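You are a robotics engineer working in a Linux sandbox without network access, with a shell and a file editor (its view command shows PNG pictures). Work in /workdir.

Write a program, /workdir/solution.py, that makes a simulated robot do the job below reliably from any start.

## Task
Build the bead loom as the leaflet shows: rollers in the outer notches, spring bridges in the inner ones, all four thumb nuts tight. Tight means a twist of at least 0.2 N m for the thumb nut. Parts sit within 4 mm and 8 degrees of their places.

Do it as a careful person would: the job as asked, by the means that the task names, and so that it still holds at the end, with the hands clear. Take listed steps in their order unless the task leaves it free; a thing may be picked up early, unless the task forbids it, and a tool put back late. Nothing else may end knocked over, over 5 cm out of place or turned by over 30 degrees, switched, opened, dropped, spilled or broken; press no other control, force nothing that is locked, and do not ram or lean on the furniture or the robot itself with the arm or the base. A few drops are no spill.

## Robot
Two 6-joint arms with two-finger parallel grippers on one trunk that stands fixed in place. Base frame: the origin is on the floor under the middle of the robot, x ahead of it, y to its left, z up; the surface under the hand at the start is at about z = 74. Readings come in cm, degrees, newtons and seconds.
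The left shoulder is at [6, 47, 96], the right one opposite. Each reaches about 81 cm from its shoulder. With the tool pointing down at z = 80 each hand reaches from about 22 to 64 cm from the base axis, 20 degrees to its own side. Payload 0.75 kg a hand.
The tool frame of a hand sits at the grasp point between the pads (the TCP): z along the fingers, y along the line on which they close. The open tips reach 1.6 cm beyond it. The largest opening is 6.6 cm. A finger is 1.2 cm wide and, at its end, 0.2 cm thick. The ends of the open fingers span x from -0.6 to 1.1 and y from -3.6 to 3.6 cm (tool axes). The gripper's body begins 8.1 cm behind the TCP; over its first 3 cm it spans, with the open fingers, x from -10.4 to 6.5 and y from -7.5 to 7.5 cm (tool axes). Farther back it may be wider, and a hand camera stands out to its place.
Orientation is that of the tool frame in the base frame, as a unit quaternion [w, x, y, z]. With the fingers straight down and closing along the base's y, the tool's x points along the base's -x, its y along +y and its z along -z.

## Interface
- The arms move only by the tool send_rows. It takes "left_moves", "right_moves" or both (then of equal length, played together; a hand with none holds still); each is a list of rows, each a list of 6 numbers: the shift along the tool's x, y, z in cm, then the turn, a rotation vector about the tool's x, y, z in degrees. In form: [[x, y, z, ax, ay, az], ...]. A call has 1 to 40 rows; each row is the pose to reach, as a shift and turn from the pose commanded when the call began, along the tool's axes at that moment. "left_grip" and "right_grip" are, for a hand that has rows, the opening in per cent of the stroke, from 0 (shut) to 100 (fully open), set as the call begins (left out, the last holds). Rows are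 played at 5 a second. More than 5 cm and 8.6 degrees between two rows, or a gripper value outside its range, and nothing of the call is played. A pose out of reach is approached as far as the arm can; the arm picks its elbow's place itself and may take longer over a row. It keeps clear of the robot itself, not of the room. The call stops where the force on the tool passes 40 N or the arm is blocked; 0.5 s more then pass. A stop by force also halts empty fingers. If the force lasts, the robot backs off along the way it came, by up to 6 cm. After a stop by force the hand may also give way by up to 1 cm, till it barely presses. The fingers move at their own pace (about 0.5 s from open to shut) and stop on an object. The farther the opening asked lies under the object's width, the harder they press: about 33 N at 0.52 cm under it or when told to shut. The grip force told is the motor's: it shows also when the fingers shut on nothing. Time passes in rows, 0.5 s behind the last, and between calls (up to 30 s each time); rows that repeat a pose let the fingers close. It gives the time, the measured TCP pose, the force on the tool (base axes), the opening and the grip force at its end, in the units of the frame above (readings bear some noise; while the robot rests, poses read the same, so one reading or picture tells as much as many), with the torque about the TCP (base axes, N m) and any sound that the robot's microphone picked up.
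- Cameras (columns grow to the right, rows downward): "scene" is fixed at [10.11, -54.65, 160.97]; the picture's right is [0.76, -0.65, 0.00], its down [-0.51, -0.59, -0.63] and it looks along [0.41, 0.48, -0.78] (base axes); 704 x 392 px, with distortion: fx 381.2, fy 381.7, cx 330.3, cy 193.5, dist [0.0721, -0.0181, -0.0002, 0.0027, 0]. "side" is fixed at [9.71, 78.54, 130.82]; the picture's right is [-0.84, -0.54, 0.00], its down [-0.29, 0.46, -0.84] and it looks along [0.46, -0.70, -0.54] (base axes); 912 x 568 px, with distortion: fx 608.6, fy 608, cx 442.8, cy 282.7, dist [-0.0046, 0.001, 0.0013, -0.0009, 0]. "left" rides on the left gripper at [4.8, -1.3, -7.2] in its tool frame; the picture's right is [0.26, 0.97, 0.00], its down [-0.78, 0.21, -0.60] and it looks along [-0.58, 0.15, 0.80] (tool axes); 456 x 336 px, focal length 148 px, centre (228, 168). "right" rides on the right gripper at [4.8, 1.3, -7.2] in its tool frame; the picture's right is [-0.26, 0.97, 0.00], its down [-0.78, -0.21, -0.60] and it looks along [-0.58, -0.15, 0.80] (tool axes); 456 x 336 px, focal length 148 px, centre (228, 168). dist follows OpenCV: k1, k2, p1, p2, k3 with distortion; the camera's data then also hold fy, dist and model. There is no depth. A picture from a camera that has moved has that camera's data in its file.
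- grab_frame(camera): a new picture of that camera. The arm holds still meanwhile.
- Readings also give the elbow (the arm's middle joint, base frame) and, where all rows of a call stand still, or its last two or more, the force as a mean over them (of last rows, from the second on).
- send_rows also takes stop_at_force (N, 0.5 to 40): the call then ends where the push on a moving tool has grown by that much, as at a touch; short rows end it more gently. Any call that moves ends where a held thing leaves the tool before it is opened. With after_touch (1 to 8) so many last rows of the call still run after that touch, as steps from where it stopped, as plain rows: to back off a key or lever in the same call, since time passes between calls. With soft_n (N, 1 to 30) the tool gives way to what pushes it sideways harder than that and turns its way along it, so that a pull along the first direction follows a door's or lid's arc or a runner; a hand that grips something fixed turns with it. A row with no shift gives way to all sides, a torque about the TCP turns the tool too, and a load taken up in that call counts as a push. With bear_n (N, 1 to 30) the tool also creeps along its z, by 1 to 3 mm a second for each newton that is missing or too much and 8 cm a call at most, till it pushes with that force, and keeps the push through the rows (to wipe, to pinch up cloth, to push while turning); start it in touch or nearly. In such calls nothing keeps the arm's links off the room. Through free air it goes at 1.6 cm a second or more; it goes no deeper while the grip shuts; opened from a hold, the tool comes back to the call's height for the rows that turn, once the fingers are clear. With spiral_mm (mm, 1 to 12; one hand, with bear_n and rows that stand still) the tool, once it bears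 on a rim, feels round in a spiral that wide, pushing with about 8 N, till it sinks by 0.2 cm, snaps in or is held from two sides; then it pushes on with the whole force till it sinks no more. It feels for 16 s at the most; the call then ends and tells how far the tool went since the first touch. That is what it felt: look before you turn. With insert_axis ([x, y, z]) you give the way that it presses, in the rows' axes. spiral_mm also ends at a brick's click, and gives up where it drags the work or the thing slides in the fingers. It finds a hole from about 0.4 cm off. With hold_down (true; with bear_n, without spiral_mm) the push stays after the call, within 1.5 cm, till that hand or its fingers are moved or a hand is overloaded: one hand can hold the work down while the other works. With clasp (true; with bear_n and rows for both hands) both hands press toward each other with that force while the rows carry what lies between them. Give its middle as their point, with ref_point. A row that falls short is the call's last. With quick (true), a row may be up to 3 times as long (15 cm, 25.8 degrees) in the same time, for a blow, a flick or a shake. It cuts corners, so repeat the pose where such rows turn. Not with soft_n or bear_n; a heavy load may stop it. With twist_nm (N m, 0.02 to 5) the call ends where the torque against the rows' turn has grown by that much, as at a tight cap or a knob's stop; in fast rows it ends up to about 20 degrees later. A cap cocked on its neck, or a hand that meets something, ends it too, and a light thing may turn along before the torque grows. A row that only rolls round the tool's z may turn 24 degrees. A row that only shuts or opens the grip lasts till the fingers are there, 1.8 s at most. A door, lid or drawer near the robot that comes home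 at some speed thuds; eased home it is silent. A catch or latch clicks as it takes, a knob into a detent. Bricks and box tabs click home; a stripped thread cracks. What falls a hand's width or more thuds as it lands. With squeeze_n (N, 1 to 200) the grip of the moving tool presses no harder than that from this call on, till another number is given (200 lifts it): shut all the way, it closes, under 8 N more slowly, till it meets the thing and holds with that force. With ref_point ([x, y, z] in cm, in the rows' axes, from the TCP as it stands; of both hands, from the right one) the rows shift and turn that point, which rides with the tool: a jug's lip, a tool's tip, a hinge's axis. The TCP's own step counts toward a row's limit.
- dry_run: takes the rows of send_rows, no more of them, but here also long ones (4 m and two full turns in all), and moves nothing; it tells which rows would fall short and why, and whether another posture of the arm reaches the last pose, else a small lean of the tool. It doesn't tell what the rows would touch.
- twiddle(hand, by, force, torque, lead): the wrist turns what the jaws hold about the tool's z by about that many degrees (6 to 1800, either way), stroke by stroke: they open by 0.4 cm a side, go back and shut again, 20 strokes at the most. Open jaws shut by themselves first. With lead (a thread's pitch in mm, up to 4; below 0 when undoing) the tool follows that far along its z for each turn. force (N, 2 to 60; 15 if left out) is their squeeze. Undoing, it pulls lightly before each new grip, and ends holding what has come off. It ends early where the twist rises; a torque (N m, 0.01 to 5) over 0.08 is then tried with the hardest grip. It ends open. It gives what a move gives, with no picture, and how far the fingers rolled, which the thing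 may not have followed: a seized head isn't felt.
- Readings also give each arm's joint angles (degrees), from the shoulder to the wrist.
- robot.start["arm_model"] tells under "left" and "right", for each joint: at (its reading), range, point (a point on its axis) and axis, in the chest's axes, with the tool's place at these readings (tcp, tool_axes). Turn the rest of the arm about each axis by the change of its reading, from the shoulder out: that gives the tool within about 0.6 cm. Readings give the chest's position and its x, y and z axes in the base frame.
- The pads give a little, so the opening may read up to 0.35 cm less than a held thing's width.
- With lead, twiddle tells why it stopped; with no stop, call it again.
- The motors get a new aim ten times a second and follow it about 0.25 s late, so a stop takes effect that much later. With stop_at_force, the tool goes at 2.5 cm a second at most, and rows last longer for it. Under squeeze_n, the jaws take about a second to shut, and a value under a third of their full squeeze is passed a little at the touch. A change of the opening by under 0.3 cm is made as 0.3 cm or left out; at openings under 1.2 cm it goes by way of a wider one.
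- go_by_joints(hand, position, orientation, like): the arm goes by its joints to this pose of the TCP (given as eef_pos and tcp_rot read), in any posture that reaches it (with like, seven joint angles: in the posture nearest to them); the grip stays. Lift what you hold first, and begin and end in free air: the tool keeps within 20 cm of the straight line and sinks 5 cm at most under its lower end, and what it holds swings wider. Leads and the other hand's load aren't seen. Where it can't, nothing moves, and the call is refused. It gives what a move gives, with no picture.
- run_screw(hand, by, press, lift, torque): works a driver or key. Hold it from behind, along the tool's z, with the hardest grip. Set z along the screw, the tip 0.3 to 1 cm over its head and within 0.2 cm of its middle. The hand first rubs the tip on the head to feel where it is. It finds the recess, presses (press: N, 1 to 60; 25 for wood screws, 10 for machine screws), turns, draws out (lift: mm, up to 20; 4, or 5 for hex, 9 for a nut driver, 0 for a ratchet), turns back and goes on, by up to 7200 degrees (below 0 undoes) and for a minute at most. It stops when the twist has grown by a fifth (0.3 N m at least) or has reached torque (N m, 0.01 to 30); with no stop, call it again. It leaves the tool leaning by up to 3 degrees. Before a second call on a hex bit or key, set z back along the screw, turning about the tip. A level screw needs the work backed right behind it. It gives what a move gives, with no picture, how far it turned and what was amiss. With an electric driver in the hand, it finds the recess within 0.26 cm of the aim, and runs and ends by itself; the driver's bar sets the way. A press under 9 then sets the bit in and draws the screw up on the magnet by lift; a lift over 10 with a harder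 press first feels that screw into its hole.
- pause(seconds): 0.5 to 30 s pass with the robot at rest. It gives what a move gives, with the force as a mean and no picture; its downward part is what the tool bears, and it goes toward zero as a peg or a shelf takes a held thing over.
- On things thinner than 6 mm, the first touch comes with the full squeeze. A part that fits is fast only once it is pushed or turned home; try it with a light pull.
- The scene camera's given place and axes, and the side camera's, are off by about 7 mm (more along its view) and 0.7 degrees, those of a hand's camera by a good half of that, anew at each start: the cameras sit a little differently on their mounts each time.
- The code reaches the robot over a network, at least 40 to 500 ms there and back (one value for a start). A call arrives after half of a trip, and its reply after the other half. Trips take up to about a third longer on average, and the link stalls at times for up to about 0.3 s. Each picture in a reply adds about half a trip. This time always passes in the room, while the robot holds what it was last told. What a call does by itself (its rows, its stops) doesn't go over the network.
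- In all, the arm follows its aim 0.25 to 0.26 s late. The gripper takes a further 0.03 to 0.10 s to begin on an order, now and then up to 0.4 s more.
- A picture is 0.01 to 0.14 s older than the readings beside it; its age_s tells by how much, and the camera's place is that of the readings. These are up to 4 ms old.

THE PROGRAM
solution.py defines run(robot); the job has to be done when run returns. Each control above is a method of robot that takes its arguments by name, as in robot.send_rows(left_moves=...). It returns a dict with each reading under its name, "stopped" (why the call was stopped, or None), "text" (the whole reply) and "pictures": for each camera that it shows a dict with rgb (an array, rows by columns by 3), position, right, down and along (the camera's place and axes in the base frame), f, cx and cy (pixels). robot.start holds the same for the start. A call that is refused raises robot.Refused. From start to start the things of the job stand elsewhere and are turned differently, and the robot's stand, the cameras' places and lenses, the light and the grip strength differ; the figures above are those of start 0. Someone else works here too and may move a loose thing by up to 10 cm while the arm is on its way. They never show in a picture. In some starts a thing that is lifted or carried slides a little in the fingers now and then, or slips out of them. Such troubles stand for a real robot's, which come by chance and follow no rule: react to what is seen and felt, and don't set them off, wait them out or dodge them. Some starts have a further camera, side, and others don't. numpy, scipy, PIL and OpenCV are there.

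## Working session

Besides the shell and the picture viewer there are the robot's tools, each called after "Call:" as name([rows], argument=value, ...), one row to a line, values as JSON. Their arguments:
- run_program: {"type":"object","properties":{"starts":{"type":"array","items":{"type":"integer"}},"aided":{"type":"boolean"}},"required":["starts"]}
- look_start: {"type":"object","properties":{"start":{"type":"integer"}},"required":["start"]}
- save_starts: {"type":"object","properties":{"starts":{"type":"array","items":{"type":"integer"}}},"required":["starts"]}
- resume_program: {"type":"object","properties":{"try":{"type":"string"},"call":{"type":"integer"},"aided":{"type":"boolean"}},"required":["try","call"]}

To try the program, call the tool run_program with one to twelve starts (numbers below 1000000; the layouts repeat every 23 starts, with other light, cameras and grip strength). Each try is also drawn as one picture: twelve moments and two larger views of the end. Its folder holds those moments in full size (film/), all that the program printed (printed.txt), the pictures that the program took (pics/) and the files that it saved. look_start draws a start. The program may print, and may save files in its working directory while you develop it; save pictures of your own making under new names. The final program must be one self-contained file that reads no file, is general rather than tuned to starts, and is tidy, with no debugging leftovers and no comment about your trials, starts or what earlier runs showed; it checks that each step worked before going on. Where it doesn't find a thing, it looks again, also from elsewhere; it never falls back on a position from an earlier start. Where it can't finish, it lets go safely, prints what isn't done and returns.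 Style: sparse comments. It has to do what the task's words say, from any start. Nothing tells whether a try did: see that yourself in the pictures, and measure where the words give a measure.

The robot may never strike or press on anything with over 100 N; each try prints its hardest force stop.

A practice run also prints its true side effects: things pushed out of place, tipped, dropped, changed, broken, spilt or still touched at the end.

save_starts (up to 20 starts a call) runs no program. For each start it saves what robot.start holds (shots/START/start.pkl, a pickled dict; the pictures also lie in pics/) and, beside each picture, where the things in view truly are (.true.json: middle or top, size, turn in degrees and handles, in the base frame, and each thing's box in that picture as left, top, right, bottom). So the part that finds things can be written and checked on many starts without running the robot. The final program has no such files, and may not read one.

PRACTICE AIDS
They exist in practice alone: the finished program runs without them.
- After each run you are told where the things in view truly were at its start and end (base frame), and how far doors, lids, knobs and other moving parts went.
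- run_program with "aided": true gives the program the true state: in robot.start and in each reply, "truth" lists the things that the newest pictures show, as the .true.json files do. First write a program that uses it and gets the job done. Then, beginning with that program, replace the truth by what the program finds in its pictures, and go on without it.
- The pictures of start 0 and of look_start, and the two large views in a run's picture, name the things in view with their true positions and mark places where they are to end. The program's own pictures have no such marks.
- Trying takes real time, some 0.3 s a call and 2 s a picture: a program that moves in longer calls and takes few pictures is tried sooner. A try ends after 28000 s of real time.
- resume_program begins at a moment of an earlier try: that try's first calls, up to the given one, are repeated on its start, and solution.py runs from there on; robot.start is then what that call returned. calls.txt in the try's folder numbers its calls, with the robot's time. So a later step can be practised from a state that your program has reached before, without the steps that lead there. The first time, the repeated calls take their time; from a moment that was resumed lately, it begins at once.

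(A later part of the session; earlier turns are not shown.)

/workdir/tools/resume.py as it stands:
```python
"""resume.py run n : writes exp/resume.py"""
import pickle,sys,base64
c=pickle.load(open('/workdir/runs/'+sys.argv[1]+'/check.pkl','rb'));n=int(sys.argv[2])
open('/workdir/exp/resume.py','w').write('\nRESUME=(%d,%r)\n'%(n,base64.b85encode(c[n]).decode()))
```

```bash
cd /workdir && cat src/k_seat.py src/l_nut.py src/m_run.py exp/dev.py exp/resume.py; ls tools; ls data | wc -l; ls -la nets; du -sh runs data
```

```text
    # ---- seating a part

    def misfit(self, part, local):
        """Shift and turn of a part from a place on the base, in the base's axes."""
        return offset(local, inv(self.scene.base.T) @ part.pose(), part.shape.middle)

    def insert(self, arm, seat, local):
        """Lowers the held part into its seat, hurdle by hurdle; where it catches, it backs up and tries anew."""
        part, kind = arm.held, seat.kind
        hurdles, rest = HURDLES[kind], THREAD * (kind == 'nut')
        middle, (sx, sy, _) = apply(local, part.shape.middle), np.sign(seat.T[:3, 3])
        foot = apply(inv(local), seat.T[:3, 3])

        def at(height, turn=0, shift=0 * Z):
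            return self.scene.base.T @ screw(local, np.r_[shift + height * Z, -sx * sy * turn * Z], middle) @ inv(part.T)

        def height():
            return self.misfit(part, local)[2]

        def hover(over, turn, shift):
            self.look(arm)
            arm.settle(at(over, turn, shift), 0.07, apply(part.T, foot), 4)

        def push(level, turn, shift):
            for depth in (0.5, 0.85):
                self.move(arm, at(max(level - depth, 0.15 - 0.6 * depth), turn, shift), pace=0.25, free=False)
                if height() < level - 0.3:
                    return True
            return False

        def pass_hurdle(level, turn, attempt):
            entry = level == HURDLES[kind][0][0]
            shift = 0.08 * sy * Y * (turn != 0) + 0.12 * heading(130 * attempt) * (attempt > 1)
            if entry or attempt:
                self.move(arm, at(level + 0.45, turn, shift), pace=0.5)
                hover(level + 0.35, turn, shift)
            else:
                self.move(arm, at(level + 0.3, turn, shift), pace=1.0, free=False, hold=0)
            if push(level, turn, shift):
                return True
            if entry and sy:
                arm.stay(2, bear_n=6, spiral_mm=4, insert_axis=(-arm.tool()[2, :3]).tolist())
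            else:
                goal = max(level - 0.55, -0.15)
                self.move(arm, *[at(goal, turn + t, r * heading(a)) for a, r, t in WIGGLE], at(goal, turn), free=False)
            self.look(arm)
            return height() < level - 0.27

        self.travel(arm, arm.within_reach(at(hurdles[0][0] + 1.6)))
        self.look(arm)
        for _ in range(3):
            for level, turn in hurdles:
                if height() > level - 0.27 and not any(pass_hurdle(level, turn, attempt) for attempt in range(4)):
                    raise Trouble(f'the {kind} does not go into its seat')
            self.move(arm, at(rest - 0.15), pace=0.25, free=False)
            self.look(arm)
            error = self.misfit(part, local)
            if error[2] < rest + 0.25 and (np.hypot(*error[3:5]) < 4 or kind in ('roller', 'nut')):
                break
            self.move(arm, shifted(arm.tool(), 0.6 * Z), pace=0.5)
            self.look(arm, 0.04)
        else:
            raise Trouble(f'the {kind} does not sit down')
        self.release(arm)
        part.on, part.T, seat.part = self.scene.base, shifted(local, rest * Z), part
        arm.rise(3)
        self.travel(arm, arm.within_reach(shifted(arm.tool(), 2 * Z)), OPEN)
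        self.check_seat(seat, [self.look(arm)])

    def seen_pose(self, part, views):
        """Where the views show a seated part: as it should lie, or caught higher; None if it isn't there at all."""
        others, middle = [b for b in self.scene.bodies() if b is not part], apply(part.T, part.shape.middle)
        lifts = [(0, 0), (0.45, 0), (0.85, 0), (1.35, 0)] + [(0.45, s * 5) for s in SIGNS if part.kind != 'nut']
        results = []
        for lift, lean in lifts:
            body = Body(part.kind, screw(part.T, np.r_[lift * Z, lean * part.T[:3, 1]], middle), part.on)
            prior = (body.T, [0.12, 0.12, 0.08 + 0.1 * lift, 1.5, 1.5, 3], np.eye(3))
            adjust(views, [body], {body: prior}, [3, 2, 2], others, play=0)
            found, length = np.sum([v.support(body, others) for v in views], 0)
            results.append((found - (0.4 + 0.12 * (lift > 0)) * length, body.T))
        shares = [s for s in (self.scene.in_sight(part, v) for v in views) if s is not None]
        return None if shares and max(shares) < 0.15 else max(results, key=lambda r: r[0])[1]

    def check_seat(self, seat, views):
        """Counts a part as loose again unless it sits in its seat."""
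        part = seat.part
        T = self.seen_pose(part, views)
        if T is None:
            seat.part = None
            self.scene.parts.remove(part)
        elif offset(part.T, T, part.shape.middle)[2] > 0.3 and not seat.threaded:
            seat.part, part.on, part.T = None, None, self.scene.base.T @ T

    # ---- tightening a nut

    def tighten(self, seat):
        """Runs a nut down stroke by stroke, then twists it home in small steps."""
        nut, stud = seat.part, seat.T[:3, 3] * [1, 1, 0]
        arm = min(self.arms, key=lambda a: a.stretch(apply(self.scene.base.T, stud)))

        def over(height):
            T = pose(apply(self.scene.base.T, stud + (NUT_GRIP + height + TIP[2]) * Z), downward(0))
            return T @ pose(R=rot(Z * (-STROKE / 2 - arm.joints(arm.wanted(T))[5]))) @ pose(-0.08 * X)

        def regrip():
            self.look(arm)
            arm.settle(over(0), 0.12, TIP[2] * Z)
            arm.grip(0)
            if not 2.1 < arm.read('opening') < 2.8:
                raise Trouble('the fingers did not close on the nut')

        def let_go(wind_back):
            arm.grip(NUT_OPENING)
            arm.roll(wind_back, 24)

        def twist_home():
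            regrip()
            twists = []
            while len(twists) < 8 and max(twists, default=0) < friction + 0.32:
                arm.roll(3, 3, hold=3)
                twists.append(arm.twist())
            let_go(-3 * len(twists))
            return max(twists) - friction

        self.park(self.other(arm))
        self.travel(arm, arm.within_reach(over(2.8)), NUT_OPENING + 0.4)
        self.look(arm)
        arm.settle(over(1.5), 0.12, TIP[2] * Z)
        idle, seat.threaded = [], True
        for _ in range(9):
            regrip()
            reply = arm.roll(STROKE, 14, PITCH * STROKE / 360, twist_nm=0.15)
            if reply['stopped']:
                break
            idle.append(arm.twist())
            nut.T = shifted(nut.T, max(-PITCH * STROKE / 360, NUT_Z - nut.T[2, 3]) * Z)
            let_go(-STROKE)
        friction = max(np.median(idle), 0) if idle else 0.05
        let_go(-STROKE / 2 - arm.joints(arm.reading())[5])
        twist = twist_home()
        for _ in range(3):
            if twist < 0.27:
                twist = max(twist, twist_home())
        arm.rise(3)
        nut.T = shifted(nut.T, (NUT_Z - nut.T[2, 3]) * Z)
        T = self.seen_pose(nut, [self.look(arm)])
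        down = T is not None and T[2, 3] < NUT_Z + 0.35
        seat.threaded, seat.tight = down or twist > 0.12, down and twist > 0.21
        if not seat.tight:
            raise Trouble('the nut is not tight on its bar')

    # ---- the whole job

    def next_seat(self):
        return next((s for s in self.seats if not s.part or s.kind == 'nut' and not s.tight), None)

    def uncovered(self, seat):
        """Whether no part of a later step lies on this seat's part."""
        later = {'cheek': ('roller', 'bridge', 'bar'), 'roller': ('bar',), 'bridge': ('bar',), 'bar': ('nut',), 'nut': ()}
        return not any(s.part and s.kind in later[seat.kind] and np.hypot(*(s.T - seat.T)[:2, 3]) < 6 for s in self.seats)

    def review(self):
        """Surveys the table anew, and checks the seated parts that could still be taken out again."""
        self.survey()
        for seat in self.seats:
            if seat.part and self.uncovered(seat) and not seat.tight:
                self.check_seat(seat, nearest_views(self.scene.views, seat.part.centre(), 3))

    def free_hand(self, arm, blindly):
        """Puts down what a hand holds, and lifts the hand clear."""
        part = arm.held
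        if part and blindly:
            arm.rise(TABLE - part.centre()[2], pace=0.5, free=False, stop_at_force=12)
            self.release(arm)
        elif part:
            arm.rise(np.clip(SAFE + 3 - part.centre()[2], 0, 10))
            self.check_grip(arm)
            place = best_plan(self.scene, arm, part, self.spare_places(arm, part), [])[2]
            self.set_down(arm, place.T if place else arm.origin)
        elif arm.read('opening') < OPEN - 0.5:
            arm.grip(max(arm.read('opening') + 0.8, 2.5))
        if arm.tool()[2, 3] < SAFE + 1:
            arm.rise(SAFE + 2 - arm.tool()[2, 3])

    def free_hands(self):
        for arm in sorted(self.arms, key=lambda a: bool(a.held)):
            for blindly in (False, False, True, True):
                try:
                    self.free_hand(arm, blindly)
                    self.park(arm)
                    break
                except Trouble as trouble:
                    print('Again:', trouble)

    def step(self, seat):
        if not self.base_is_placed() and self.base_moves < 7:
            self.move_base()
        elif seat.part:
            self.tighten(seat)
        else:
            self.fit_part(seat.kind)

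    def build(self):
        """Works through the seats in the leaflet's order; after a setback it frees the hands and looks again."""
        setbacks, lost = collections.Counter(), True
        for _ in range(90):
            seat = self.next_seat()
            if not seat or setbacks[seat.kind] > 7:
                break
            try:
                if lost:
                    self.review()
                    lost = False
                else:
                    self.step(seat)
            except (Trouble, ValueError) as trouble:
                print('Again:', trouble)
                setbacks[seat.kind] += 1
                lost = True
                self.free_hands()

    def report(self):
        missing = collections.Counter(s.kind for s in self.seats if not s.part)
        left = [f'{n} {kind}(s) not in place' for kind, n in missing.items()]
        loose = sum(s.kind == 'nut' and not s.tight for s in self.seats)
        left += [f'{loose} nut(s) not tight'] * (loose > 0)
        return 'Not done: ' + ', '.join(left) if left else 'The loom is built and all four nuts are tight.'


def run(robot):
    job = Job(robot)
    try:
        job.build()
    finally:
        job.free_hands()
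        print(job.report())


# ======== development logging
import pickle, sys, time, traceback
np.set_printoptions(precision=2,suppress=True,linewidth=250)
LOG=[];DEV={'n':0,'truth':[],'tr':[],'tw':[]};OUT=open('dev.txt','w')
NAMES={'loom base':'base','loom cheek':'cheek','warp roller':'roller','spring bridge':'bridge','clamp bar':'bar','thumb nut':'nut'}
def say(*a): print('[%d %.0fs]'%(DEV['n'],DEV['job'].link.state['clock']),*a,file=OUT,flush=True)
def snap(job,view):
    if job.scene is None: return None
    return [(b.kind,b.pose(view).copy(),'held' if isinstance(b.on,Chain) else 'seat' if b.on else '') for b in job.scene.bodies()]
def true_seat(job,part):
    T=DEV['truth'];b=[t for t in T if t['name']=='loom base'];c=[t for t in T if NAMES.get(t['name'])==part.kind]
    if not b or not c: return None
    B=pose([*b[0]['centre'][:2],TABLE],rot(Z*b[0]['yaw']));B=B@pose(R=rot(Z*(180*(B[:3,0]@job.scene.base.T[:3,0]<0))));want=apply(inv(job.scene.base.T),part.centre())
    t=min(c,key=lambda t:np.linalg.norm(apply(inv(B),t['centre'])-want));return apply(inv(B),t['centre'])-want,(t['yaw']-b[0]['yaw']+45)%90-45,t['tilt']
def _wrap(cls,name):
    def deco(f):
        old=getattr(cls,name);setattr(cls,name,lambda s,*a,**k:f(old,s,*a,**k))
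    return deco
@_wrap(Link,'call')
def _(old,s,control,**k):
    r=old(s,control,**k);DEV['n']+=1;DEV['last']=r
    if control=='grab_frame': DEV['truth']=r.get('truth') or []
    extra=' / '.join(l for l in r['text'].split('\n') if not l.startswith(('left','right','chest','clock')))
    if control!='grab_frame' and (r['stopped'] or control!='send_rows' or 'bear_n' in k or 'sound' in extra): say('  >',control,{a:b for a,b in k.items() if 'moves' not in a and 'axis' not in a},'|',extra)
    return r
@_wrap(Worker,'__init__')
def _(old,s,robot): DEV['job']=s;old(s,robot)
@_wrap(Worker,'picture')
def _(old,s,arm):
    v=old(s,arm);r=DEV['last'];p=dict(r['pictures'][arm.name]);p['rgb']=cv2.imencode('.png',p['rgb'])[1].tobytes()
    v.entry=dict(n=DEV['n'],cam=arm.name,pic=p,truth=r.get('truth'),state={k:x for k,x in s.link.state.items() if k not in('pictures','truth','text')});LOG.append(v.entry);return v
def keep(job,v): v.entry.update(tool=v.tool.copy(),mount=v.arm.mount,slack=v.arm.slack.copy(),bodies=snap(job,v))
@_wrap(Worker,'survey')
def _(old,s,*a):
    old(s,*a)
    for v in s.scene.views:
        if 'tool' not in v.entry: keep(s,v);v.entry['survey']=1
    say('survey',len(s.scene.parts),'base',s.base_state(),'stretch %.1f'%s.base_stretch(s.base_state()),'front',s.scene.front,[t['centre'][:2]+[t['yaw']] for t in DEV['truth'] if 'base' in t['name']],*[a.slack[:6].round(1) for a in s.arms])
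@_wrap(Worker,'look')
def _(old,s,arm,*a,**k):
    v=old(s,arm,*a,**k);keep(s,v);DEV['view']=v;return v
@_wrap(Scene,'update')
def _(old,s,v):
    T=s.base.T;ok=old(s,v);f,l=v.support(s.base,s.bodies())
    if not ok or gap(T,s.base.T)[0]>.5 or f<.5*l-10: say('   base',ok,np.round(gap(T,s.base.T),2),'support',round(f),round(l))
    if not ok: keep(DEV['job'],v)
    return ok
@_wrap(Worker,'inspect')
def _(old,s,arm,part,*a):
    T=part.T;DEV.pop('view',0)
    try: return old(s,arm,part,*a)
    finally:
        if 'view' in DEV: keep(s,DEV['view']);say('inspect',part.kind,part.centre(),'up',part.T[2,:3],'moved',np.round(gap(T,part.T),2),'fix',arm.fix)
@_wrap(Worker,'refit_held')
def _(old,s,part,view,trust):
    T=part.T;old(s,part,view,trust);f=view.support(part,[])
    if part.T is not T or f[0]<.5*f[1]: say('  held',offset(T,part.T,part.shape.middle),'support',np.round(f,0),'open',view.opening)
    if 'tool' not in view.entry: keep(s,view)
@_wrap(Worker,'take')
def _(old,s,arm,part,g):
    say('take',arm.name,part.kind,'tilt %.0f'%tilt(part.T@g.T),'cost',g.cost,'w',g.width,'q',arm.joints(part.T@g.T).round());old(s,arm,part,g)
@_wrap(Worker,'set_down')
def _(old,s,arm,T): say('set_down',T[:3,3],T[2,:3],'tilt %.0f'%tilt(T@inv(arm.held.T)));old(s,arm,T)
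@_wrap(Job,'misfit')
def _(old,s,part,local):
    e=old(s,part,local);arm=part.on
    if isinstance(arm,Chain) and DEV.get('mf')!=DEV['n']: DEV['mf']=DEV['n'];say('    misfit',e,'F',arm.read('wrist_force'))
    return e
@_wrap(Job,'check_seat')
def _(old,s,seat,v):
    part=seat.part;t=true_seat(s,part);old(s,seat,v)
    if len(v)==1 or not seat.part: say('SEATED' if seat.part else 'UNSEATED',seat.kind,seat.T[:2,3],'truth',t)
@_wrap(Job,'seen_pose')
def _(old,s,part,views):
    T=old(s,part,views);o=None if T is None else offset(part.T,T,part.shape.middle)
    if len(views)==1 or o is None or o[2]>.25: say('   seen',part.kind,o,np.round(views[0].support(part,s.scene.bodies())) if views else '')
< truncated lines 316-368 >
...A4z=79>52I`mqzov;C3B(Z4+J;QqxI=<k$uxZ?iFqh<pjNP$EjW@x)0jxaxo36cc!rMIdgEDYvbZ@qQ+t+(F%%Nwt~s^hgcgl~oQo5UNAZ<+bmg>M}_inQx5Z@eDFUk<<f{s*Kes!kDKKRC6+@4Wv3_b=j`c<ap||JFP2fA|p%6!;SB$G1ZM_V#-pR5c(D-2B?$b8o#1fU2q?VZNe~5BOG^e>31)X+GS-P5EEg;$ZN<fN!PzFSHOb_*-B>;`1JvYQDvME|3grzD4@A@H?6Eueg2F^DC;a<B0c{Q}=(Vzp1`9hGTO5PW81Fbb>!9|GIqjC+{!P&A)2!uNnYs@!~xDf>@p<UldJEEAsHG3LLV&B1gZPo0+Zw{aU?d?fMvhwIG~BhSs#gz+ao-J<KQiCGxP%_bdK|>M*2VzI}3Yn=7x|p?o9y74k8be|3;~nBrrro4J0b`g)?HUow5NDqx9^f&A;hc%fgy$C`YB{=h>A54!zd;bY5IAl`!hjr|Wk@;IB{HcpBwbbNt>kJ0@N?=a7B4HobM$j^pK{|0qf2tO13*`vg+q`h*c$j2OCWB(Rs&^y=r1Mk|q|Di`&U*-&cX}%T9x2inyvmx4@U&+U+JklR$Ks+^+he5t7FO&IOzP%Ik(flqgA1mcie--DI`x(f`qI~F{27oEeYy5Wbad>~yf|TO5M-B~ywC^s}!wHaYRR`DIso`*ggO5E~PtB`YzJ)KYXNLyemxrDX_!k)9>*C>T%)cmq?2E5Xz#JDKJaPR{RR<p(`y7YgpaLpc-=%or1=QI8qRl;Cpe_D&^b@K-^8AbIkLvgt{>3ex*K_{&$4?~lq2qmLs(%XW^I5d$FRafH-Tdq3*5~r-Ji6BH@mS^`h5KvbBf0h2@srH@?DIAxP<eAgv(6j%Yf+d_XEaCo7=Nu4zJq%!DgJ5}zB6s+EDL|N2;Z5m@_LDO!v%F->9cV(5QwXSypw0Q^YN4XE?%Fr`8~KicjodPdnxSK-?n2HhdTecg1@SZ`*w-((ws<qswq^r$^4zEtiQswSL4A=GXEN$&iE_%d?&Ltshe#b)lWQs8$BedrziCn`>RrUW7Kal|9ip0q%{&_78_LLg85gbJ974H=3m+VNaA04e=y=-d4Dkaf#?0fh=1k%!H|Cy{K1fa75u@Fe--?}fPW1r_=BN)LLqSYPa&`crx3OHR}K8tRo$XrFRedUu2$<;A*wa>%B50+<fY4(E_|2ok0d^p?~g?N*y((WB=lE)bMotKcjVV6PNF_6*B>eRuv~xSXXNknkzsH}t#0femUIAeaDU``kwS`5$=h!WKM4ua8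;)-YUwXZ&;#?@cg%5uHwO9ZAl8cu$-@>Y{s{d5HqWRYAufP7<Yt;i(ysG&Y9KAZcdhu7Pqrd0+7v=TU$yG=9{fk&%zW!PO-@Lx-<jIuJy`f6X)2EaCYrz)m*(CpZ$hVUG8zJ9H_+MlJlJLLCA~)fGk;QJx|H2VeDPIfnJy?Gh^p@&8_h*LAYl?4?e_1?~!S5fFzkd>6i9s&Szf42;7RWR0A10k3*4Oqg+w-r?rNQy9OgR3Pjc)$c&A)Drf2}IPFOF5Ka`daYc^LyTc*wdGf3+-T?=ftjT$|vpO*jTiw@-%ntBw4}&^*lZF^|96y?L1CW7}nWxr6=p9UlYyrR!@~pE^FacKrt8V-EoTqVi7ju{GR2iSn<5TwmWiO;^Ypus;Lv%i}z}e6n;ns10zyKZlr)P4pcSO>hR-p9y?L`cK4uOz;-S!+_7Qe~B~LCA{VIX^&HX%-w+j3d_fkzls0v7(L%g<YQGH`5C^%_`qF^<z0^<pBcu0CLCW+dE`6Md@i4VoaW10`JHB7xtD=_EX+slXZs#}B*};FX^$LA^8ucF0^Xl*K~i{)<Y7-B-5RF5OMUlcb^1@r_yg`v4b9gcIrJ26U%QVtGIx9QiKpqs?^d%zRdefOPdpRwua{nV{jGPZ+T^n@zJiTY(0E1lfzO|y9>|z~x#EQjgmiz4H}|+eF!&dU-`xUj@-L`gIB)YWYSDz_XZRPjcvk0^<6qR`dFgVNf1RTGsldN*@4B0R-P-lJygH8^TSH#b$o!<BPhq~23CCA58X5O|8-LAH`T5rR9OP5{wamXhsh8pqzJuze6n`}f-+|`6MJfJj(dO!lQv9`v_lIV%dOF5mZH?Z%%I7`)YR}{ae|6;YygYaQqj@=gaQ@_N0QnsfVBL!1t~p-Y?aaZdn9TF50dFl{M)+&93Z8#W=A?+fT7z)&v!VQG3cbM~Wd1f-tXAbq5;DIVJt&NrBb$Snn8ofACH|Fn2m8DESJoeFEPa8q{$Rwv^8R4d|Csj&!~VyDMOZx*DA~aN$AUi?xgX>M-9Zc2Pne!ly8gm^?NZ?U>_T+aSU;*;^kRQxwFKWN^+#4q@bxQ&{z&9w1%Vjq$Ij*TVO5E8?(CU-gXHON&wP8j&>(r@<f)S<zBVTC$wnFZht=$lJempWkAx0LJH$WVaNt5au=lurdMnePc$oP~px{z`>kZ~hue|K|SHQPkq5AKo7yrodr<Vi11;Fd&mtXpmix)$_1w^ZQz>6+k4*AwA^njOK{?D3kojAeur>Aq^!J+yW!}>JcqK)%^j#?Dr{40@#N6i0TiTGB`|Kbr)G5?E4ND2RQ5%DeNV>$lSgZZbW55qk7SH}I5j&HI5SQv_Lkw1TC|G0VqnqO(w&v*hSPXa$S>u1aZ$+CZ)ls}vAf5!ZU3m39i2Y7>k*s~Xx>JJ3<bt$@PT;ICu>u&yaGyDtZNaf&H6{H`_(XW;kR)?W^SXCRw_-hmOPa^#yJ{IDywt4foH&XF2g}>TodHUt}Sexsv=;-kErSP#<l!xu+`dRj0Js(5-1$Yba*8w*?oc+hJJCfQbA9(oS!Gn#mKYX9Appl>Lf9R3NA9wrDuESxq;%ARPN&2x#Q~VC}s%ED@d-$;@c>muS<Z^c;;GfO|4?p^Z_?IYyU6zlbJnWF`zjOw@gr~MLe<OZ2MjQN!J3r=!`1x0p!|9eN?>a=~XE6Ug%;WZKG=Iy>!wwPuiRX9K$csGep+}!c@&O=9^Pzj%V{u;NJJe_4`*STw9<Q-H>?x#MBQyN!kwZ@pqqOc$)p+fh;hc`td5qVde1^(@)g7ycD?I+>vtfN8#mi@(fB6+{pvC)RuDIb1v_wCCn9Lhw11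;rWD1LVZhUI^7<f!-HH~E*!+x+WOHy}F0zpy@n^ULwC<Jbav{z9IA!N)`HCM5%tZvOS-UZ2aWb7NzT_N*zgzmW^aS2F9f;xA_SyruqHv`FU-{IyKw<I#Z_p6`%)DPEr)-<ivcQ?xz{-+|73%7;s|@SVByU0&m_wkhmRrSl4ZwM%|Zkau{hBa@fqxigdBvya1m{aw2ylJgJo*A8C)312m>BK)<@2k|R-I^ZqDUt4s@{A+YCMeTSPYJN5zJ`Oj38{JXUaPzyXBFYL@&l}EQ6e$0iYkPySKNuEBxtKDAKEPaveMByZPv;%NaJ*15yVb{VE?{!eK)X-bAa!>B`a|vo`9OEi!u1cQ-xLDpYnS>X%k7c3!Tjt})Z$||y2|TIbqihe&__O2Sl=##eyp%SUbtATpC$f<>u-U7;rgBDUng<>FYqs_AJPird-1Q2{sI2=E&?u_e*ykFg7Xy*bN!|Hm*!h<aQ*g*CP<2JG5>n`#XtUmBH~*wR?m3x#XtS=h2K;BG2&Z*wEpy`KmOqbjz2|w3z^rS<luk!L(I2c;^TArk1^kh@_%~ywXlCN&i^^mcSZRZUy1ZxFTY%UFjb!8#dri%#Q%~J=`p{H`BtKDi}+Rz{a23~{gLADmGKXg{)x1FF8hc0{tEc|8@~=`pbI}A6M&s^`mS$J7x-88^F3GUZ@gIOpN0<r5PRw3a-)WRwRmx>qIhwvqF1l-^|eo*+l$xd{&$qF?tS~#4;)aeuNwy4Rj#jxmJ94rBgzH#t>#}dYw)i*KQ#ZU0l-$(0AL05g|U+0*IJu?wX~o-j2^PSWkZ6$HjzBc^RWnjwXu1a=3^RvwM%`d_*mPv9lpMn{Zqxqusd=u*Vj_N&UgM}t()%O>hRZrd);s)U*V#={@(o$9jrq5*lf4Mi~SXZw;p@^aex2B9S#m}A-;M__UE|<*V8EhKRxCBN7x`&+{K8mJ;nVkN<PN!V!QT2`{k3)zt<V`I(ISTZ^X~=CDeQ?b{DJiYW|g;k0tW3CyCE^17bD4p7Pkfkk02~dD!>PhsS^1%zO8<$Dc~`+C9zAd-t_NPlxmEL%at1Ec|?23)0*euRVjGuXc9}@!GR8UUZ^X=Xt#L9Q(`p?pQrs;n361Mf+oahT;d!Nx1-t`PXZlmjWd9PpHb94}Ae*tlw4f<u~B0_4|G0!Ef^~pU?0wcl;dxlJm>*ujBOo3jFI7d_LX$>!;1XYOT-Z)p^R48umuhg|Fno@tMr}toV(&KC8Tizm|EvW2wJZuJn8du6*fEmFGJkO-}Gvi|0GAHYNCLljA#!mU2G8Uu{NS<F9sVuVZ!8ssw*^*m;M)I&=B`9Omoq+Pz0Y_P-Y3?ib^)ojz##^jtlATH~*6_hA7+bgU{LV*Is5=3g%cd($;*18*=0KR+9*kM(iPllj|lc1B43)08-aQOxH7MTRvP#_ZX|*K#pK>?1P4{t?;lKaLl=H!Gi<&cn5{{gHRm>X_}1r1dr5Aj#_LY>@jvzCRM(ISc)fIK8IOABpp|3jutr6fi%#6fnQ~ht`J``4{NF3hP_9{wu@3c)p^|zW{&Hd__zD1qNF(Uoq8xMfxqL|MCDT;9HJ={T3qOTQ5}4dEtfM|L(WHf%t90w<t|d{_Ssnm+-AW$n!CNpYSa_DV2};R+xVw;agT->$?DY;R7)K@KUVriujnxzqEeL<X^hK(&Ar-P5y;^E5pAW-?HlG4;9}s>*tSa`G*{Hd@EN!EB<BI&!<#>qxtjvY505f=uy5t-gaC0`r5Z|pW^kofB!p**Z2DR(&{j9V8h_T;!?%%VM7b6(~u#fMi!d?tGH)Oer<%9Fh1`+05N$|-n#%|YTo()V`h!{(sQ!PbBYC7<vPWZoba8asRjUBT?2rvUAwl(zfc~QrC%*AIH#S|VX6453Na63J{IGzHZl*BN3_QHt9|}_vCj8=OyRE%sXx8{7<NYr{_14^j0KCtpTCt0><5T{sr_9nVO@9Re&~KYc+lNnaE<G`BM&_M=;Mz+K3Rr40fR$(e(8>U0PxjQ>>r}#V}iE;KRqM;DNa7-+{J*eJ@Jh4-xY&h=Pvf}V^2IS{Xg2E*SU*5`oz=3&q%`N41S%v*rBJ%UxwvniF^N{r^WxDreFH`S}fn9yl>%g^SPpYGQX>oH;(V~!TCL5=iU2z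;+ZJ#@EW<VxqPF_Yy9^tem=ehDI8Al_*2hP|Er%L77RBy^z?IXzCzI5>Q4V>-2bGzWA*7hpX$Tkd>a6k6fmiO0_I%-ldj*e`REN8jP?6%El@Z4m-67Z`IpaU_?J6=ZvFn8&o9rvxIioLFBm@6&A<M+`B$y|sq*d=1kTUPhVYqOcz$Dt<~vp>zGLC9m5T2e>aXTz&v&4CFTr0eitms&K(s!4z9Xw+xIR1m(o(;A>PVj-;I9rd@9|e>CjWqh_4>PZ?{z`^$Kxx^s}OTh@ZN&v#Z6nbZr9=V*MLvq;vc?$$FFE}Z9`n&$oy=a4rEkGZvOVF)n<J~`-9o>+%%sXikD2xX8(v>eK<n|YMH?Lrm8J+LHfdJ+4`3KQ?vb%v_9thBYA%=8?0Z?2KhUb`Xj;rG#@x$yAb`#^04~eWqDZt8sj7T^ypc>zSq^bzq@JvRbzd-i2h%NsNs*#{$JT(|F10n692DU)S3?|{$Dx%<@~>_;HiA*|CQn|oUiEozXJJ}pRefszmhFVoUfSpf4%(b8;8|=Mc1GBM<<{%^;<6xK}z`63oj7g`ptj;`q#hyuas|9&-u-7{`<fG>(>zfo${^U(gR#R=3DrxlK)N0x2(M8TPRxlUG)fv-==&EL|uQZ-X5vj{*dskg8mEnR;EAF@vX!^EaF?KzkbNKjQNxAX}(4N_TkLY4;0_x`Z)^Ew=(tf=iU74@2j7C*QlTS)u^8b)~KHc)u^9`3~4AWFM~%6FDy<~+&yYkVRaiha_l|%wGpCmLVj(9m^?YVG-FK5uIv=|%`6kJxpT?{Y+(%mwxk9CYii0>Mii@8r=Al!*2RVuQ8YKN1^U&Ri&d*g9tQMlvk^^f9<~<w*p{}fQ7l<X=3%Rak8M-U3srFYB=WI!%*TB9!|vV0$Dn*&2`|!0-I1<+VxQw<G{17abVok$AcfP9!4@o6z|<Z2@FNiJ{sS2tZa{B#c<a!iL*oA-@-f&!7Jl~FlTSbG_V1lRi0_Vk?1`tJbN(YrJ|^yBj~;sZIp@FY<zvcS?5XFNpH0&Sz0O_i@u!{*=2wY*nR6F=@>!nWPAxRfAXwbRo_tpL4CArL-JkLkCg$A#f2e$TesSKvzo)Fc!)uRJpC8+o_!guP|2-%3?KK|sc<t$*(dX-0kiy{xPdxKH{(aQ^u;}eQAI%SI3Wh5@_3Y0Re}z|GfAg>^fD-=oYL!<5cntofJ@8Lk{7ZZ2oBZp2UqIRX>!{1;_?H|%%fI;i3j7P-UzvZMI@Qg;{{QA*GivCw%j#?h;4}FUev{K@d%k1uPiekmh2lGg`m4EF@tx|@k@6SMcW7@X4$pUJ@r&?R8}{EV@^~o1U+vVNw;07)oY(lP!^$iC)oJH>bE*pC^@Hd8^?w!Osr#eX_k3!#<b(QR0plfDnQ?b5s!v?~v6{B$;#f@cvsd8eoKYX~{OwiMtDCW8$x@oFZS+P$@cAt>n<J}m{gats{y9I_A1U=qE~Gxmh14I#{>X{h_Q=V+zm|;}?U7@LmfIso<9zKx)EFPxFknCtf7SOZnS)i)yHEN0+^dE@;nwr7^7>e7eXX@VpQ8DX`JnlaS^g#SA9Eq|A9Eq|A5HoN-sLj?F$|~ga`PW`h`y_OZDao9>w3Q8>#vhPl`rsK3+5~Snf<%|<QoKo`HFwy{zg(zrF`r6F981f-EV*MUpC+R@81yq`p^IP)vx~3;9G#L{_{WoZ<Vd`2H!%i73DSG`i&gFieDRi>jgPKmZ!yhE9~F=L&CQrf3rB>qlW)iUD+SM%kZ~99Plmnx7YI>-_v}H{q3Wnqn>Y(zr8)+5%T13Zx499<oxZ8xv88-e|u~EYQVq#vH6bh0T%fe`+McDFITR1*Uvv}{alsL`Ng%0d#B{rW{Bz8m7QW%wlbiYH+OEfwt!f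;Fl*g_v2<y!vY}X!D~veSWa=u3^>$h2WBvN|Ev*}}v8F1@*REUNx?$7iEmp9*KA@{jo9}Pi76-fQL-n`;_*jI$c2IqY(k^%rc!0)VyM29%hkys{@a`e|_Idpn05p66Ha9Z<dQk2E`U=_OuSfj-iO9#KI}-8Np}_w`<YNwRJ^gf~FI%JB#Q<OZO#A1Od`!8EJ@xGK-hVeXNJ077^HQJA@&>)iUF?~ku|G^`@ax>gp8lE4$CMTtXKzOGu%D&#-Tib-;6svE^S2bA3-ZDIu0lR{e1*r-^NaHC{n>f{`55P~@Y*xa)8`ZODTmj7&imuRbOblt;Hl?+PJbUgKP-6rzhL{}`;zWhRQLVtUt<3C5{>_H8-ywUdNnAZEdHej_?Z05dFY=!W%DoR!G9{lzg#}Yzdq&T=lK_%Ux|M~aoo+n{<+uhTkX$Tb|-+q1tuGg?_|RBot*y1^BpTR-?2p6n(r9+Ym?$TsX3?CXQQ|(R%f@jtNc3NoznQJ!^mrV)oJEE{yLDpewFvj`##}MDDL9?9u?xhuu3+^baP}Cs=lD=AquBoM|0D(zFEE;%}?>^8;wB!)KykzB!wTYZHKc@&4lpFTz{nS*IY<_QtXe+y5muQ<dl4S<aE}DWrO@t^MUh&3fBkpFDL}?u~G~!(yxYw^3}1vzJJ;NrGMYP<?Hipx0kQ)J$jbchg$1Pt@Wwa`c`Xwym|grTHh%$^?{25{`xdmpC|%$G}HZv+OPLn-;>C{*uP8kLE#1?DD*!$2HG>x7wPs#t?zp6HPR<}gZOa1;>)aW5`(OlqWOw{WPKFLzkdJ6m!tWLPG6PLZ=vq$zldO2eCz*0{KtR%>fip)zy7<$w-App|FZa2pf5A{R@i@;@~z09Ea6*`e}8=Zx_G|js}bKy=0Cm>@-5N#Y5t}87W>-=10IhkzQz9b=72}YlfQjDwbbXy-#(e|=<?)mpU!ubJo?*P^BuLnePO;M`rBvbJBq)3c6KZnv=!$&UcTI2KmT*r&o%75<}F^dC|jFAEL)bVY$#T)%vDAd&6&DNq9s$8Nwl`MZZHcw4kToVuI#8@0^29C^)aDe+qQ|n7*?0}Z{5BlEKhd^d<+h;Bdl+|ehegNo42%W-?3|ta}U|SU)R@IAa6x_b>JZm=f5HHF|NQLdgM_I)&Jn+W329a0z&zJh<r@CBM&|G%rnop{eN-*Vfh&0ttX#-{`rWX5uI|~k3ai`_b+3E-4+(GA>MiJ7wqrC7A4NUjNQea`?;ULzQ7s$D!%q}sc!|3kwI{K2f2$q`#k&8X!n2OZ`i)+^MO1q$qS$RAInGQ7v<IaOY;h^Ri96K{u-}6_Y3-b;^_wtul<5PU)6#X;>UlH`J@U@YJB-i9?uovO?CReO!ya$(D4F#gMS4Zj28dW{LJKEZ+n9Yn}5B}9{k6TXX{JO=j&58uqf2GaDKJw<8J=dy?+0o>vxR>yzI^ifq*6(Zhgvx=R3APf#y4wKS9WM3jPGNwk3h{pFJMh9^tR{Wi<T;)KQq<5#q0oG`~mVuTCqk@YjL(^)atP{6|%OuMSl|;NrhyR~W2MXYYluHxgn6P5<G&wKVkpo)s>i@sDu)EEDeUU+RxsZ1>he$o$A$aQ%@DUca(I{tx-6HJ@T!dAw^Q^iP&zRFQs-9zDFq^=U|r>szh<mRkKWwfbvn_2<-DAG-P1&GIj^z9IZo<?Q+hEGCX(f1|m-sQMd?`YiD85`QW+{qZfe{dnr7m&o5r{O4aHeV54R&-{V?v7G-_G+*(zzx&<qTmvHTt7yLBe?hQ-%i>%A0r9I}{rkWD>%W?OOY6fdz7_OO8hk7C7fbn8<d2{5t&G3D<6D3EOXP1K@vXPtj{WUJzGeLV-_?A}`u-eIZ-Bmk@i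)%rGv8m`-)Q;U>;A?c%-<e9;G(~M^#wqG`@-;8@VD=t@7P^GXZhC;Jm0bG?$zAfnyJeqHri#K3()*;Kxvm9#K*Apaa&ScR-yUW)@|)^dAdv0mq5R&`gM0u-}?SaYOmbBqa!Ggb$w6rv7H@z_Z@gxLft>`1~B2TgO5>o{|+r5L%j7Qg!2FJ@-ga;eDaxRpMBQzGwgwAWqUH@XHWm^`R6@9TOPGvBA)rB;%Ca<pWVfteg2o??;`Rtz%Sli?D>BYf0(d66Y&!A88tr>@fhJRH~~CC;cs*O{48gGCV3p5naI<Eydht^>HNWBUfy3JkDrfwf5H4Phu40|pO1R~0Y3aCf4=k7{4m60jMwDv6HQle_)`A93l!em>hb5lSp16|QrTd_;$Pli^|Q}R{-ri3GxeP-;Bxh$<n#3<7l4KO6!Nv|+iw2Vy?+0c*Y6t3_cG=?*>HR(6N>Mcq4|!ret!?XlZwBpSSiDyDZjHLiX<Q6ug)~TPvfrx(d(!ADvhVl;;#7km_}~}Ui_mFf79yIxqoXy_uAWo{W~MXA0k&K)$&gjeONBIe=__1;QAyRRDa~ZpQLZk2l?mc1NVOl0rP`OQT}x|Hjb-teW-PPsdas-b$zRKeXMnTt#y5_b$##VUq4p<_0i4oFWMeFp44}We}VYD*8IiPfBwyPls)TrhX2;PYJAZp-M{$j-~J()uL%GCtAGEufBV;ve>uJtJwM@F!Rs4*D?I;yn16YHTz&r6x>A4pH$uLZ{{7wx_?Geae@F8z^ZS$VulW1-z4+HH^Y^ON-{|yR`D@2b>$__E+n47%_U)eUcvJQBPkp{)4SW0M)*1k8a~Xea0zS5ROOAfEwRt{f6wg(7{TQ@9?uyIPjy0~o5&+r`qrPSTu?;96OA2J?&+p}9d-orB_@IQ^Klbvm2XM3_hVt+5@-d=Q7~cOw*^?nZd*bP5tI+<p>zsT{@Yc_N?)cdX;b(xqh@U<C{J;Ft@w4SClzkbwi#_wRU;NU~$7F{Shrb>}zT*60Tnh~1uYKe$_VZt|zl@TfZP^;}H#&gK&k}=T$Up1&oLIE@{6k@$EneJwubTOXOZkKkn)#=T`NxDmp@DFC{tmCX&u5XEAExk{e7=EvPvJ-T`}og)bAT`T@4INp(hzUT+xzAJ0|iJ@w3L--3;+NC0001t1#@U&aAlNBPD_|eAcvHU1YvS*bCg|_D1DSDj0JOSVPk8QXa;BrO8|wGXbXpwQj{o50ZS2ulxP!)Lx{dhj;8UAUB4(din9BLq`wD_SPaA3u0Oh^P`i1L-9Ks>q&(6T^1q0n`cS3S?7uw>lRnz^u)l>j%_0{hlD}h@649gEus_v150!p%l)tgC;VO^UxIfYx#c`u$kv}tnrHBHSdOz!r#K@GTo4+Y;(pL&HiodciJiR@BzQ39GaytFjk3W=jlwynpZEtmMbd+cYXbDRIg_LLuhm=y3C`$oL1WN>llxP!)LxAj?V+5?}&_9I-N)*K0=)dP%$6pCa;=c--b#wz#5<t|;^AgD1?mxbKfT4&!%RkOPT0uh$#6Pz_#P0|L^uNt5vSZ9J5x>T$Z4<Kf;=jR~g3L$9=|9R(R&DO~8o&Sm00000000000000000000000000000000000@IRDvlwynnb75zcXa;BrO8|wGXbXpwQj{o50ZRsjlxP!)Lonm|?uZG+_CLu+91n5n1HiAXRleBkfj`_pY21Za#lNx~z4r(%tiRc5i>EI~+P{=^lwynnW@&hoXa;BrO8|wGXbXpwQj{o50ZRsjlxP!)Lofg=jjG`&u|I%6m*+<FyT1TvwiNi_v%eidf0&b|X}`7?Hg4C&(Z41~-R2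)vqQ8`MlwynrV{dJ3VQyrUXa;BrO8|wGXbXpwQj{o50ZRsjlxP!)Lon;Q*+?$xM8GW9wXLwBO2A&45n7ZtQb68@l}3Uo{lD2TH$jmxQ9#J`L9DZ~OhA-$lwynoY-M3&lxPNM2}=NllxPcwlv0!^O94v;g_LL$i9;{|E^XHohO)m>xE_V;QRu%jGcz+YGt<Aoo#0astfRl0nVFfHnYlljnVFfHnYq7|bd+L@1Z;0}bd-s8eUvC@!)OL*2}=NllxPcwlv0!^O94v}g_LL$i9?8%IlI}C7wW%}*{qSS*2h0Ij_)wMa?!uCjx}w9s|G+R6MKkouJgYdtaqHN_wGM5WLLV32C={5+wwhF7lA(wAH)L8=A=I&0PgX}_LM)Gbe{muskpzg7^stjTZq5MBYNeWiGsflsCx>Nex5&W4N`jR9fH3YnK-{Z1Ft_m)q%bN$(O&Bbd+Lf%4h~?2}=NllxPcwlv0!^O94v+O9Y0LXcLJ;fC8=#R$+C}ziK_W;XKahzxX~;E)sX*zYF~2sK65uKmo`nse0`0Kel!`seFCPzW{t{PfUu#za5XZhDR#%KZzhF;E%sizgJP>V6YkEztx-uVWzC<Kimr>&taDuzyJUM0000000000000000000000000000000002+Ka_NoVrbE5251RO0ELuj3x||alqgF9O9q9MXcLJ;Fran<u9=0Dzgp)$!{k@_zbI3e0a>%Yzit`pl<v#bKebu}1FuQwKLGJZ`8JQHKa_NoVrbZC251RO0ELuj3x||alqgF9O9q9MXcLJ;FaQ7m00000000000000000000000000000000000000000000000000000000F-o;VrbuJ251RO0ELuj3x||alqgF9O9q9MXcLJ;Fy!Mw=c1J`Kph=`|KYt?z!$w_68v^sK&E!O@8MYkz`WB4ZnpSRK=OcQC$BgyK$LWpVrb@Q251RO0ELuj3x||alqgF9O9q9MXcLJ;Fzivd9);_{zf!m!h3ir1zcVv4Gcz;OKbo1DnVFfnKbo1DnVFfnKbo1DnVFfnzm#;8VrcD&b!ByZlqif2V`yb_bRckVb7^#GZ*G)blqg34000000000-KZJVWN3IlmM?hEr000000A-8`VRCI>ZEs{{Y?OVJD2xPbWoC4geUvDS0%3HNU6d$CKt-|Zg&w$4M?f-<TqyOzk4FFi00000002ioR4U;|t`vJmKcsr$N3IlmM?h3-g&w$3>_<RFk6bAA!jEN)1#)3-XJwRKlqg-4C`Z6$-~a#s002ioW#9k+0001GU6d$Cz*+zR00000M?g`4000000A*d2C`SMQ00000002h-000000001GU6d$CKmY&$00000M?hvk000000A*d2C`Z6$-~a#s002ioW#9k+0001GU6d$Cz*;~600000M?hbI000000A*d2C`Z6$-~a#s002ioW#9k+0001GWsC)IZ)t9HlwFi4U6d$CKo|f300000M?gn_0000007t+RJ#eGf3O!|Alqg3)7ytkO0000-Ku3T800000M*si-000000A*d2C`UjT00000002ioM}PnT0000-0000000000WnGjgM?f(OJ#eGf3P(UfN3Ill;Yde7I*L7Tqt^;$U6d$CKtE&G3O#V7M?g0K0000007pPKRC?h@t`ucmlqg3)Lr1O@df`Y%KrlE_>xCY;M?f{Y;YY3%du3geC`Uj;Hwry)qt{13FjRWsN3Ik{KqiGAxKZncWo3*6VR&hClwFi4U6d$C0000000000M*si-0000007t*@00000003oOlqg3(<@@Jsi$j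)2Kj%RpTfiDOM*si-000000A*d2C`SMQ00000002h-000000000-0000000000WnGjgM?dBJ=WL5ZmPbG5K_FYe8aGD(000000001GU6d$CzvlBzY8D<(M?dAV{>5!v`$s>-i$j%x1|?-(lqg3(<@*)2bLz84Kj%RpTfiDON54k!293D7$7NlVC`Uht$KrxOw}3~#g@Fbn-7gzQKkxr8Na&{?Wo3*8b8Km3Wpk8WlqiXbiHV7ciDirfbYpOoU6d$CKtm|?!jD`jM?f%c6nf!Du17!oDD}dRTq$LY33P97Y+qq`Wpk8Wlqg-4C`Z5V|1L=AryfT?Zclb!*sZKbKZjW28D%TfWnGjgM?Y`!<c^AQ-bX+0|1L=AryfT?g-n=V2KJO?U6d$CzlS7rQ;zdZM?Zy3m|q6=lt;hs|1L=ArygZxb&LgaX=iA3lzo&aY8n9m09}+QM?gxrQR{^sxJN)YGcz+YGc!j3000000000-KvGlJ3O#V7M?Zvm;YY3%dq+T3Afwj`J#j}sN|buxN3IlQY8(Lo09}+QU6d$Cz-8b700000M?huZ000000A*d2C`Z6r00000002ioQGfsd0001GU6d$C0000000000M*si-000000A*d2C`Uj500000002ioW<US{0001GU6d$Cz-8b700000M?huZ000000A*d2C`Z6rKmY&$002ioUw{Ar0001GU6d$Cz-8b700000M?huZ000000A*!rB>?~cU6d$Ylqg3)7ytkO0000-z(;@p00000N5B&^Gcz+YGi6<rC`UjT00000002k8M}PnT0000-0000000000WnGjgM?e?=0000007t+_fB*mh002h-000000001GU6d$CKrl?q%*@QqN5DXi6nf!Du17#QI^jpI6nkY|lqg3)JR{c%J#eH)z%eFfW@ct)M?g09!jD`i_GMj^C`Uj+24-evW@bmgB3BAMaHH2pKsC|pg&w$4WnGjgM?gUMQR{^sxJSSuqt^;OaHK~-CbKg$Gcz+~Woj+~003Q-C|#5&M*si-0000007n1-00000002in@Bjb+0001GU6d$Czv;8ke1x^#M?d2aC%Z4~S4RK<00000003oOlqg34000000000-0000000000M*si-000000A*d2C`Z5Pv(S8mwcSTQ;}0jhFYH%G0000000000WnGjgM?d25293D7$45WuiU|VV0MbXly$)6c7?X8nU6d$Czv;8ke1x^#M?d2a`Eo}^IY&PlHsb3XLoH=plqg5Ph8|CLU)Zikzl}*zf~k`XN5Aj>T#?aEJY{8SHvs?uU6d$^iHV7ciHT)uIRO9wU6d$CKtSxw%*@QqN5CTHW@ct)W=B8$nVFfHnVMy4I{^RyU6d$Ylqg5P@Bc1H=%*e>zi?tr(($SMM?ZwGPYr}k0cBm3C`Z3=%PC%-8wp20@Bc1H=%*e>zl}*zf~k`XWnGjgN56!6;YY3%dq=;GNl}8SlMF|{@BUno(M~*NWp#CRhLkP')
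chkm.py
chkm2.py
chock.py
common.py
dims.py
dims2.py
ed.py
fing.py
fing2.py
fitcams.py
fr.py
fr2.py
kin.py
label0.py
label1.py
label2.py
lib.py
lib0.py
mounts.pkl
moved.py
off.py
ortho.py
resume.py
showlab.py
shownet.py
side.py
st.py
sv.py
sv2.py
sv3.py
sv4.py
t_basket.py
t_chain.py
t_crowd.py
t_held.py
t_plan.py
t_scene.py
t_sticky.py
tr.py
train.py
44
total 1292
drwxr-xr-x  2 agent agent   4096 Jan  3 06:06 .
drwxr-xr-x 13 agent agent   4096 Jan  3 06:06 ..
-rw-r--r--  1 agent agent 494470 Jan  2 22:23 n1.pkl
-rw-r--r--  1 agent agent 103030 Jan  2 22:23 n1.pkl.txt
-rw-r--r--  1 agent agent   1018 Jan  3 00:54 n2.log
-rw-r--r--  1 agent agent 494470 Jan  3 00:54 n2.pkl
-rw-r--r--  1 agent agent 102954 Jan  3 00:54 n2.pkl.txt
-rw-r--r--  1 agent agent 102954 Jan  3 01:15 net.txt
581M	runs
730M	data
```

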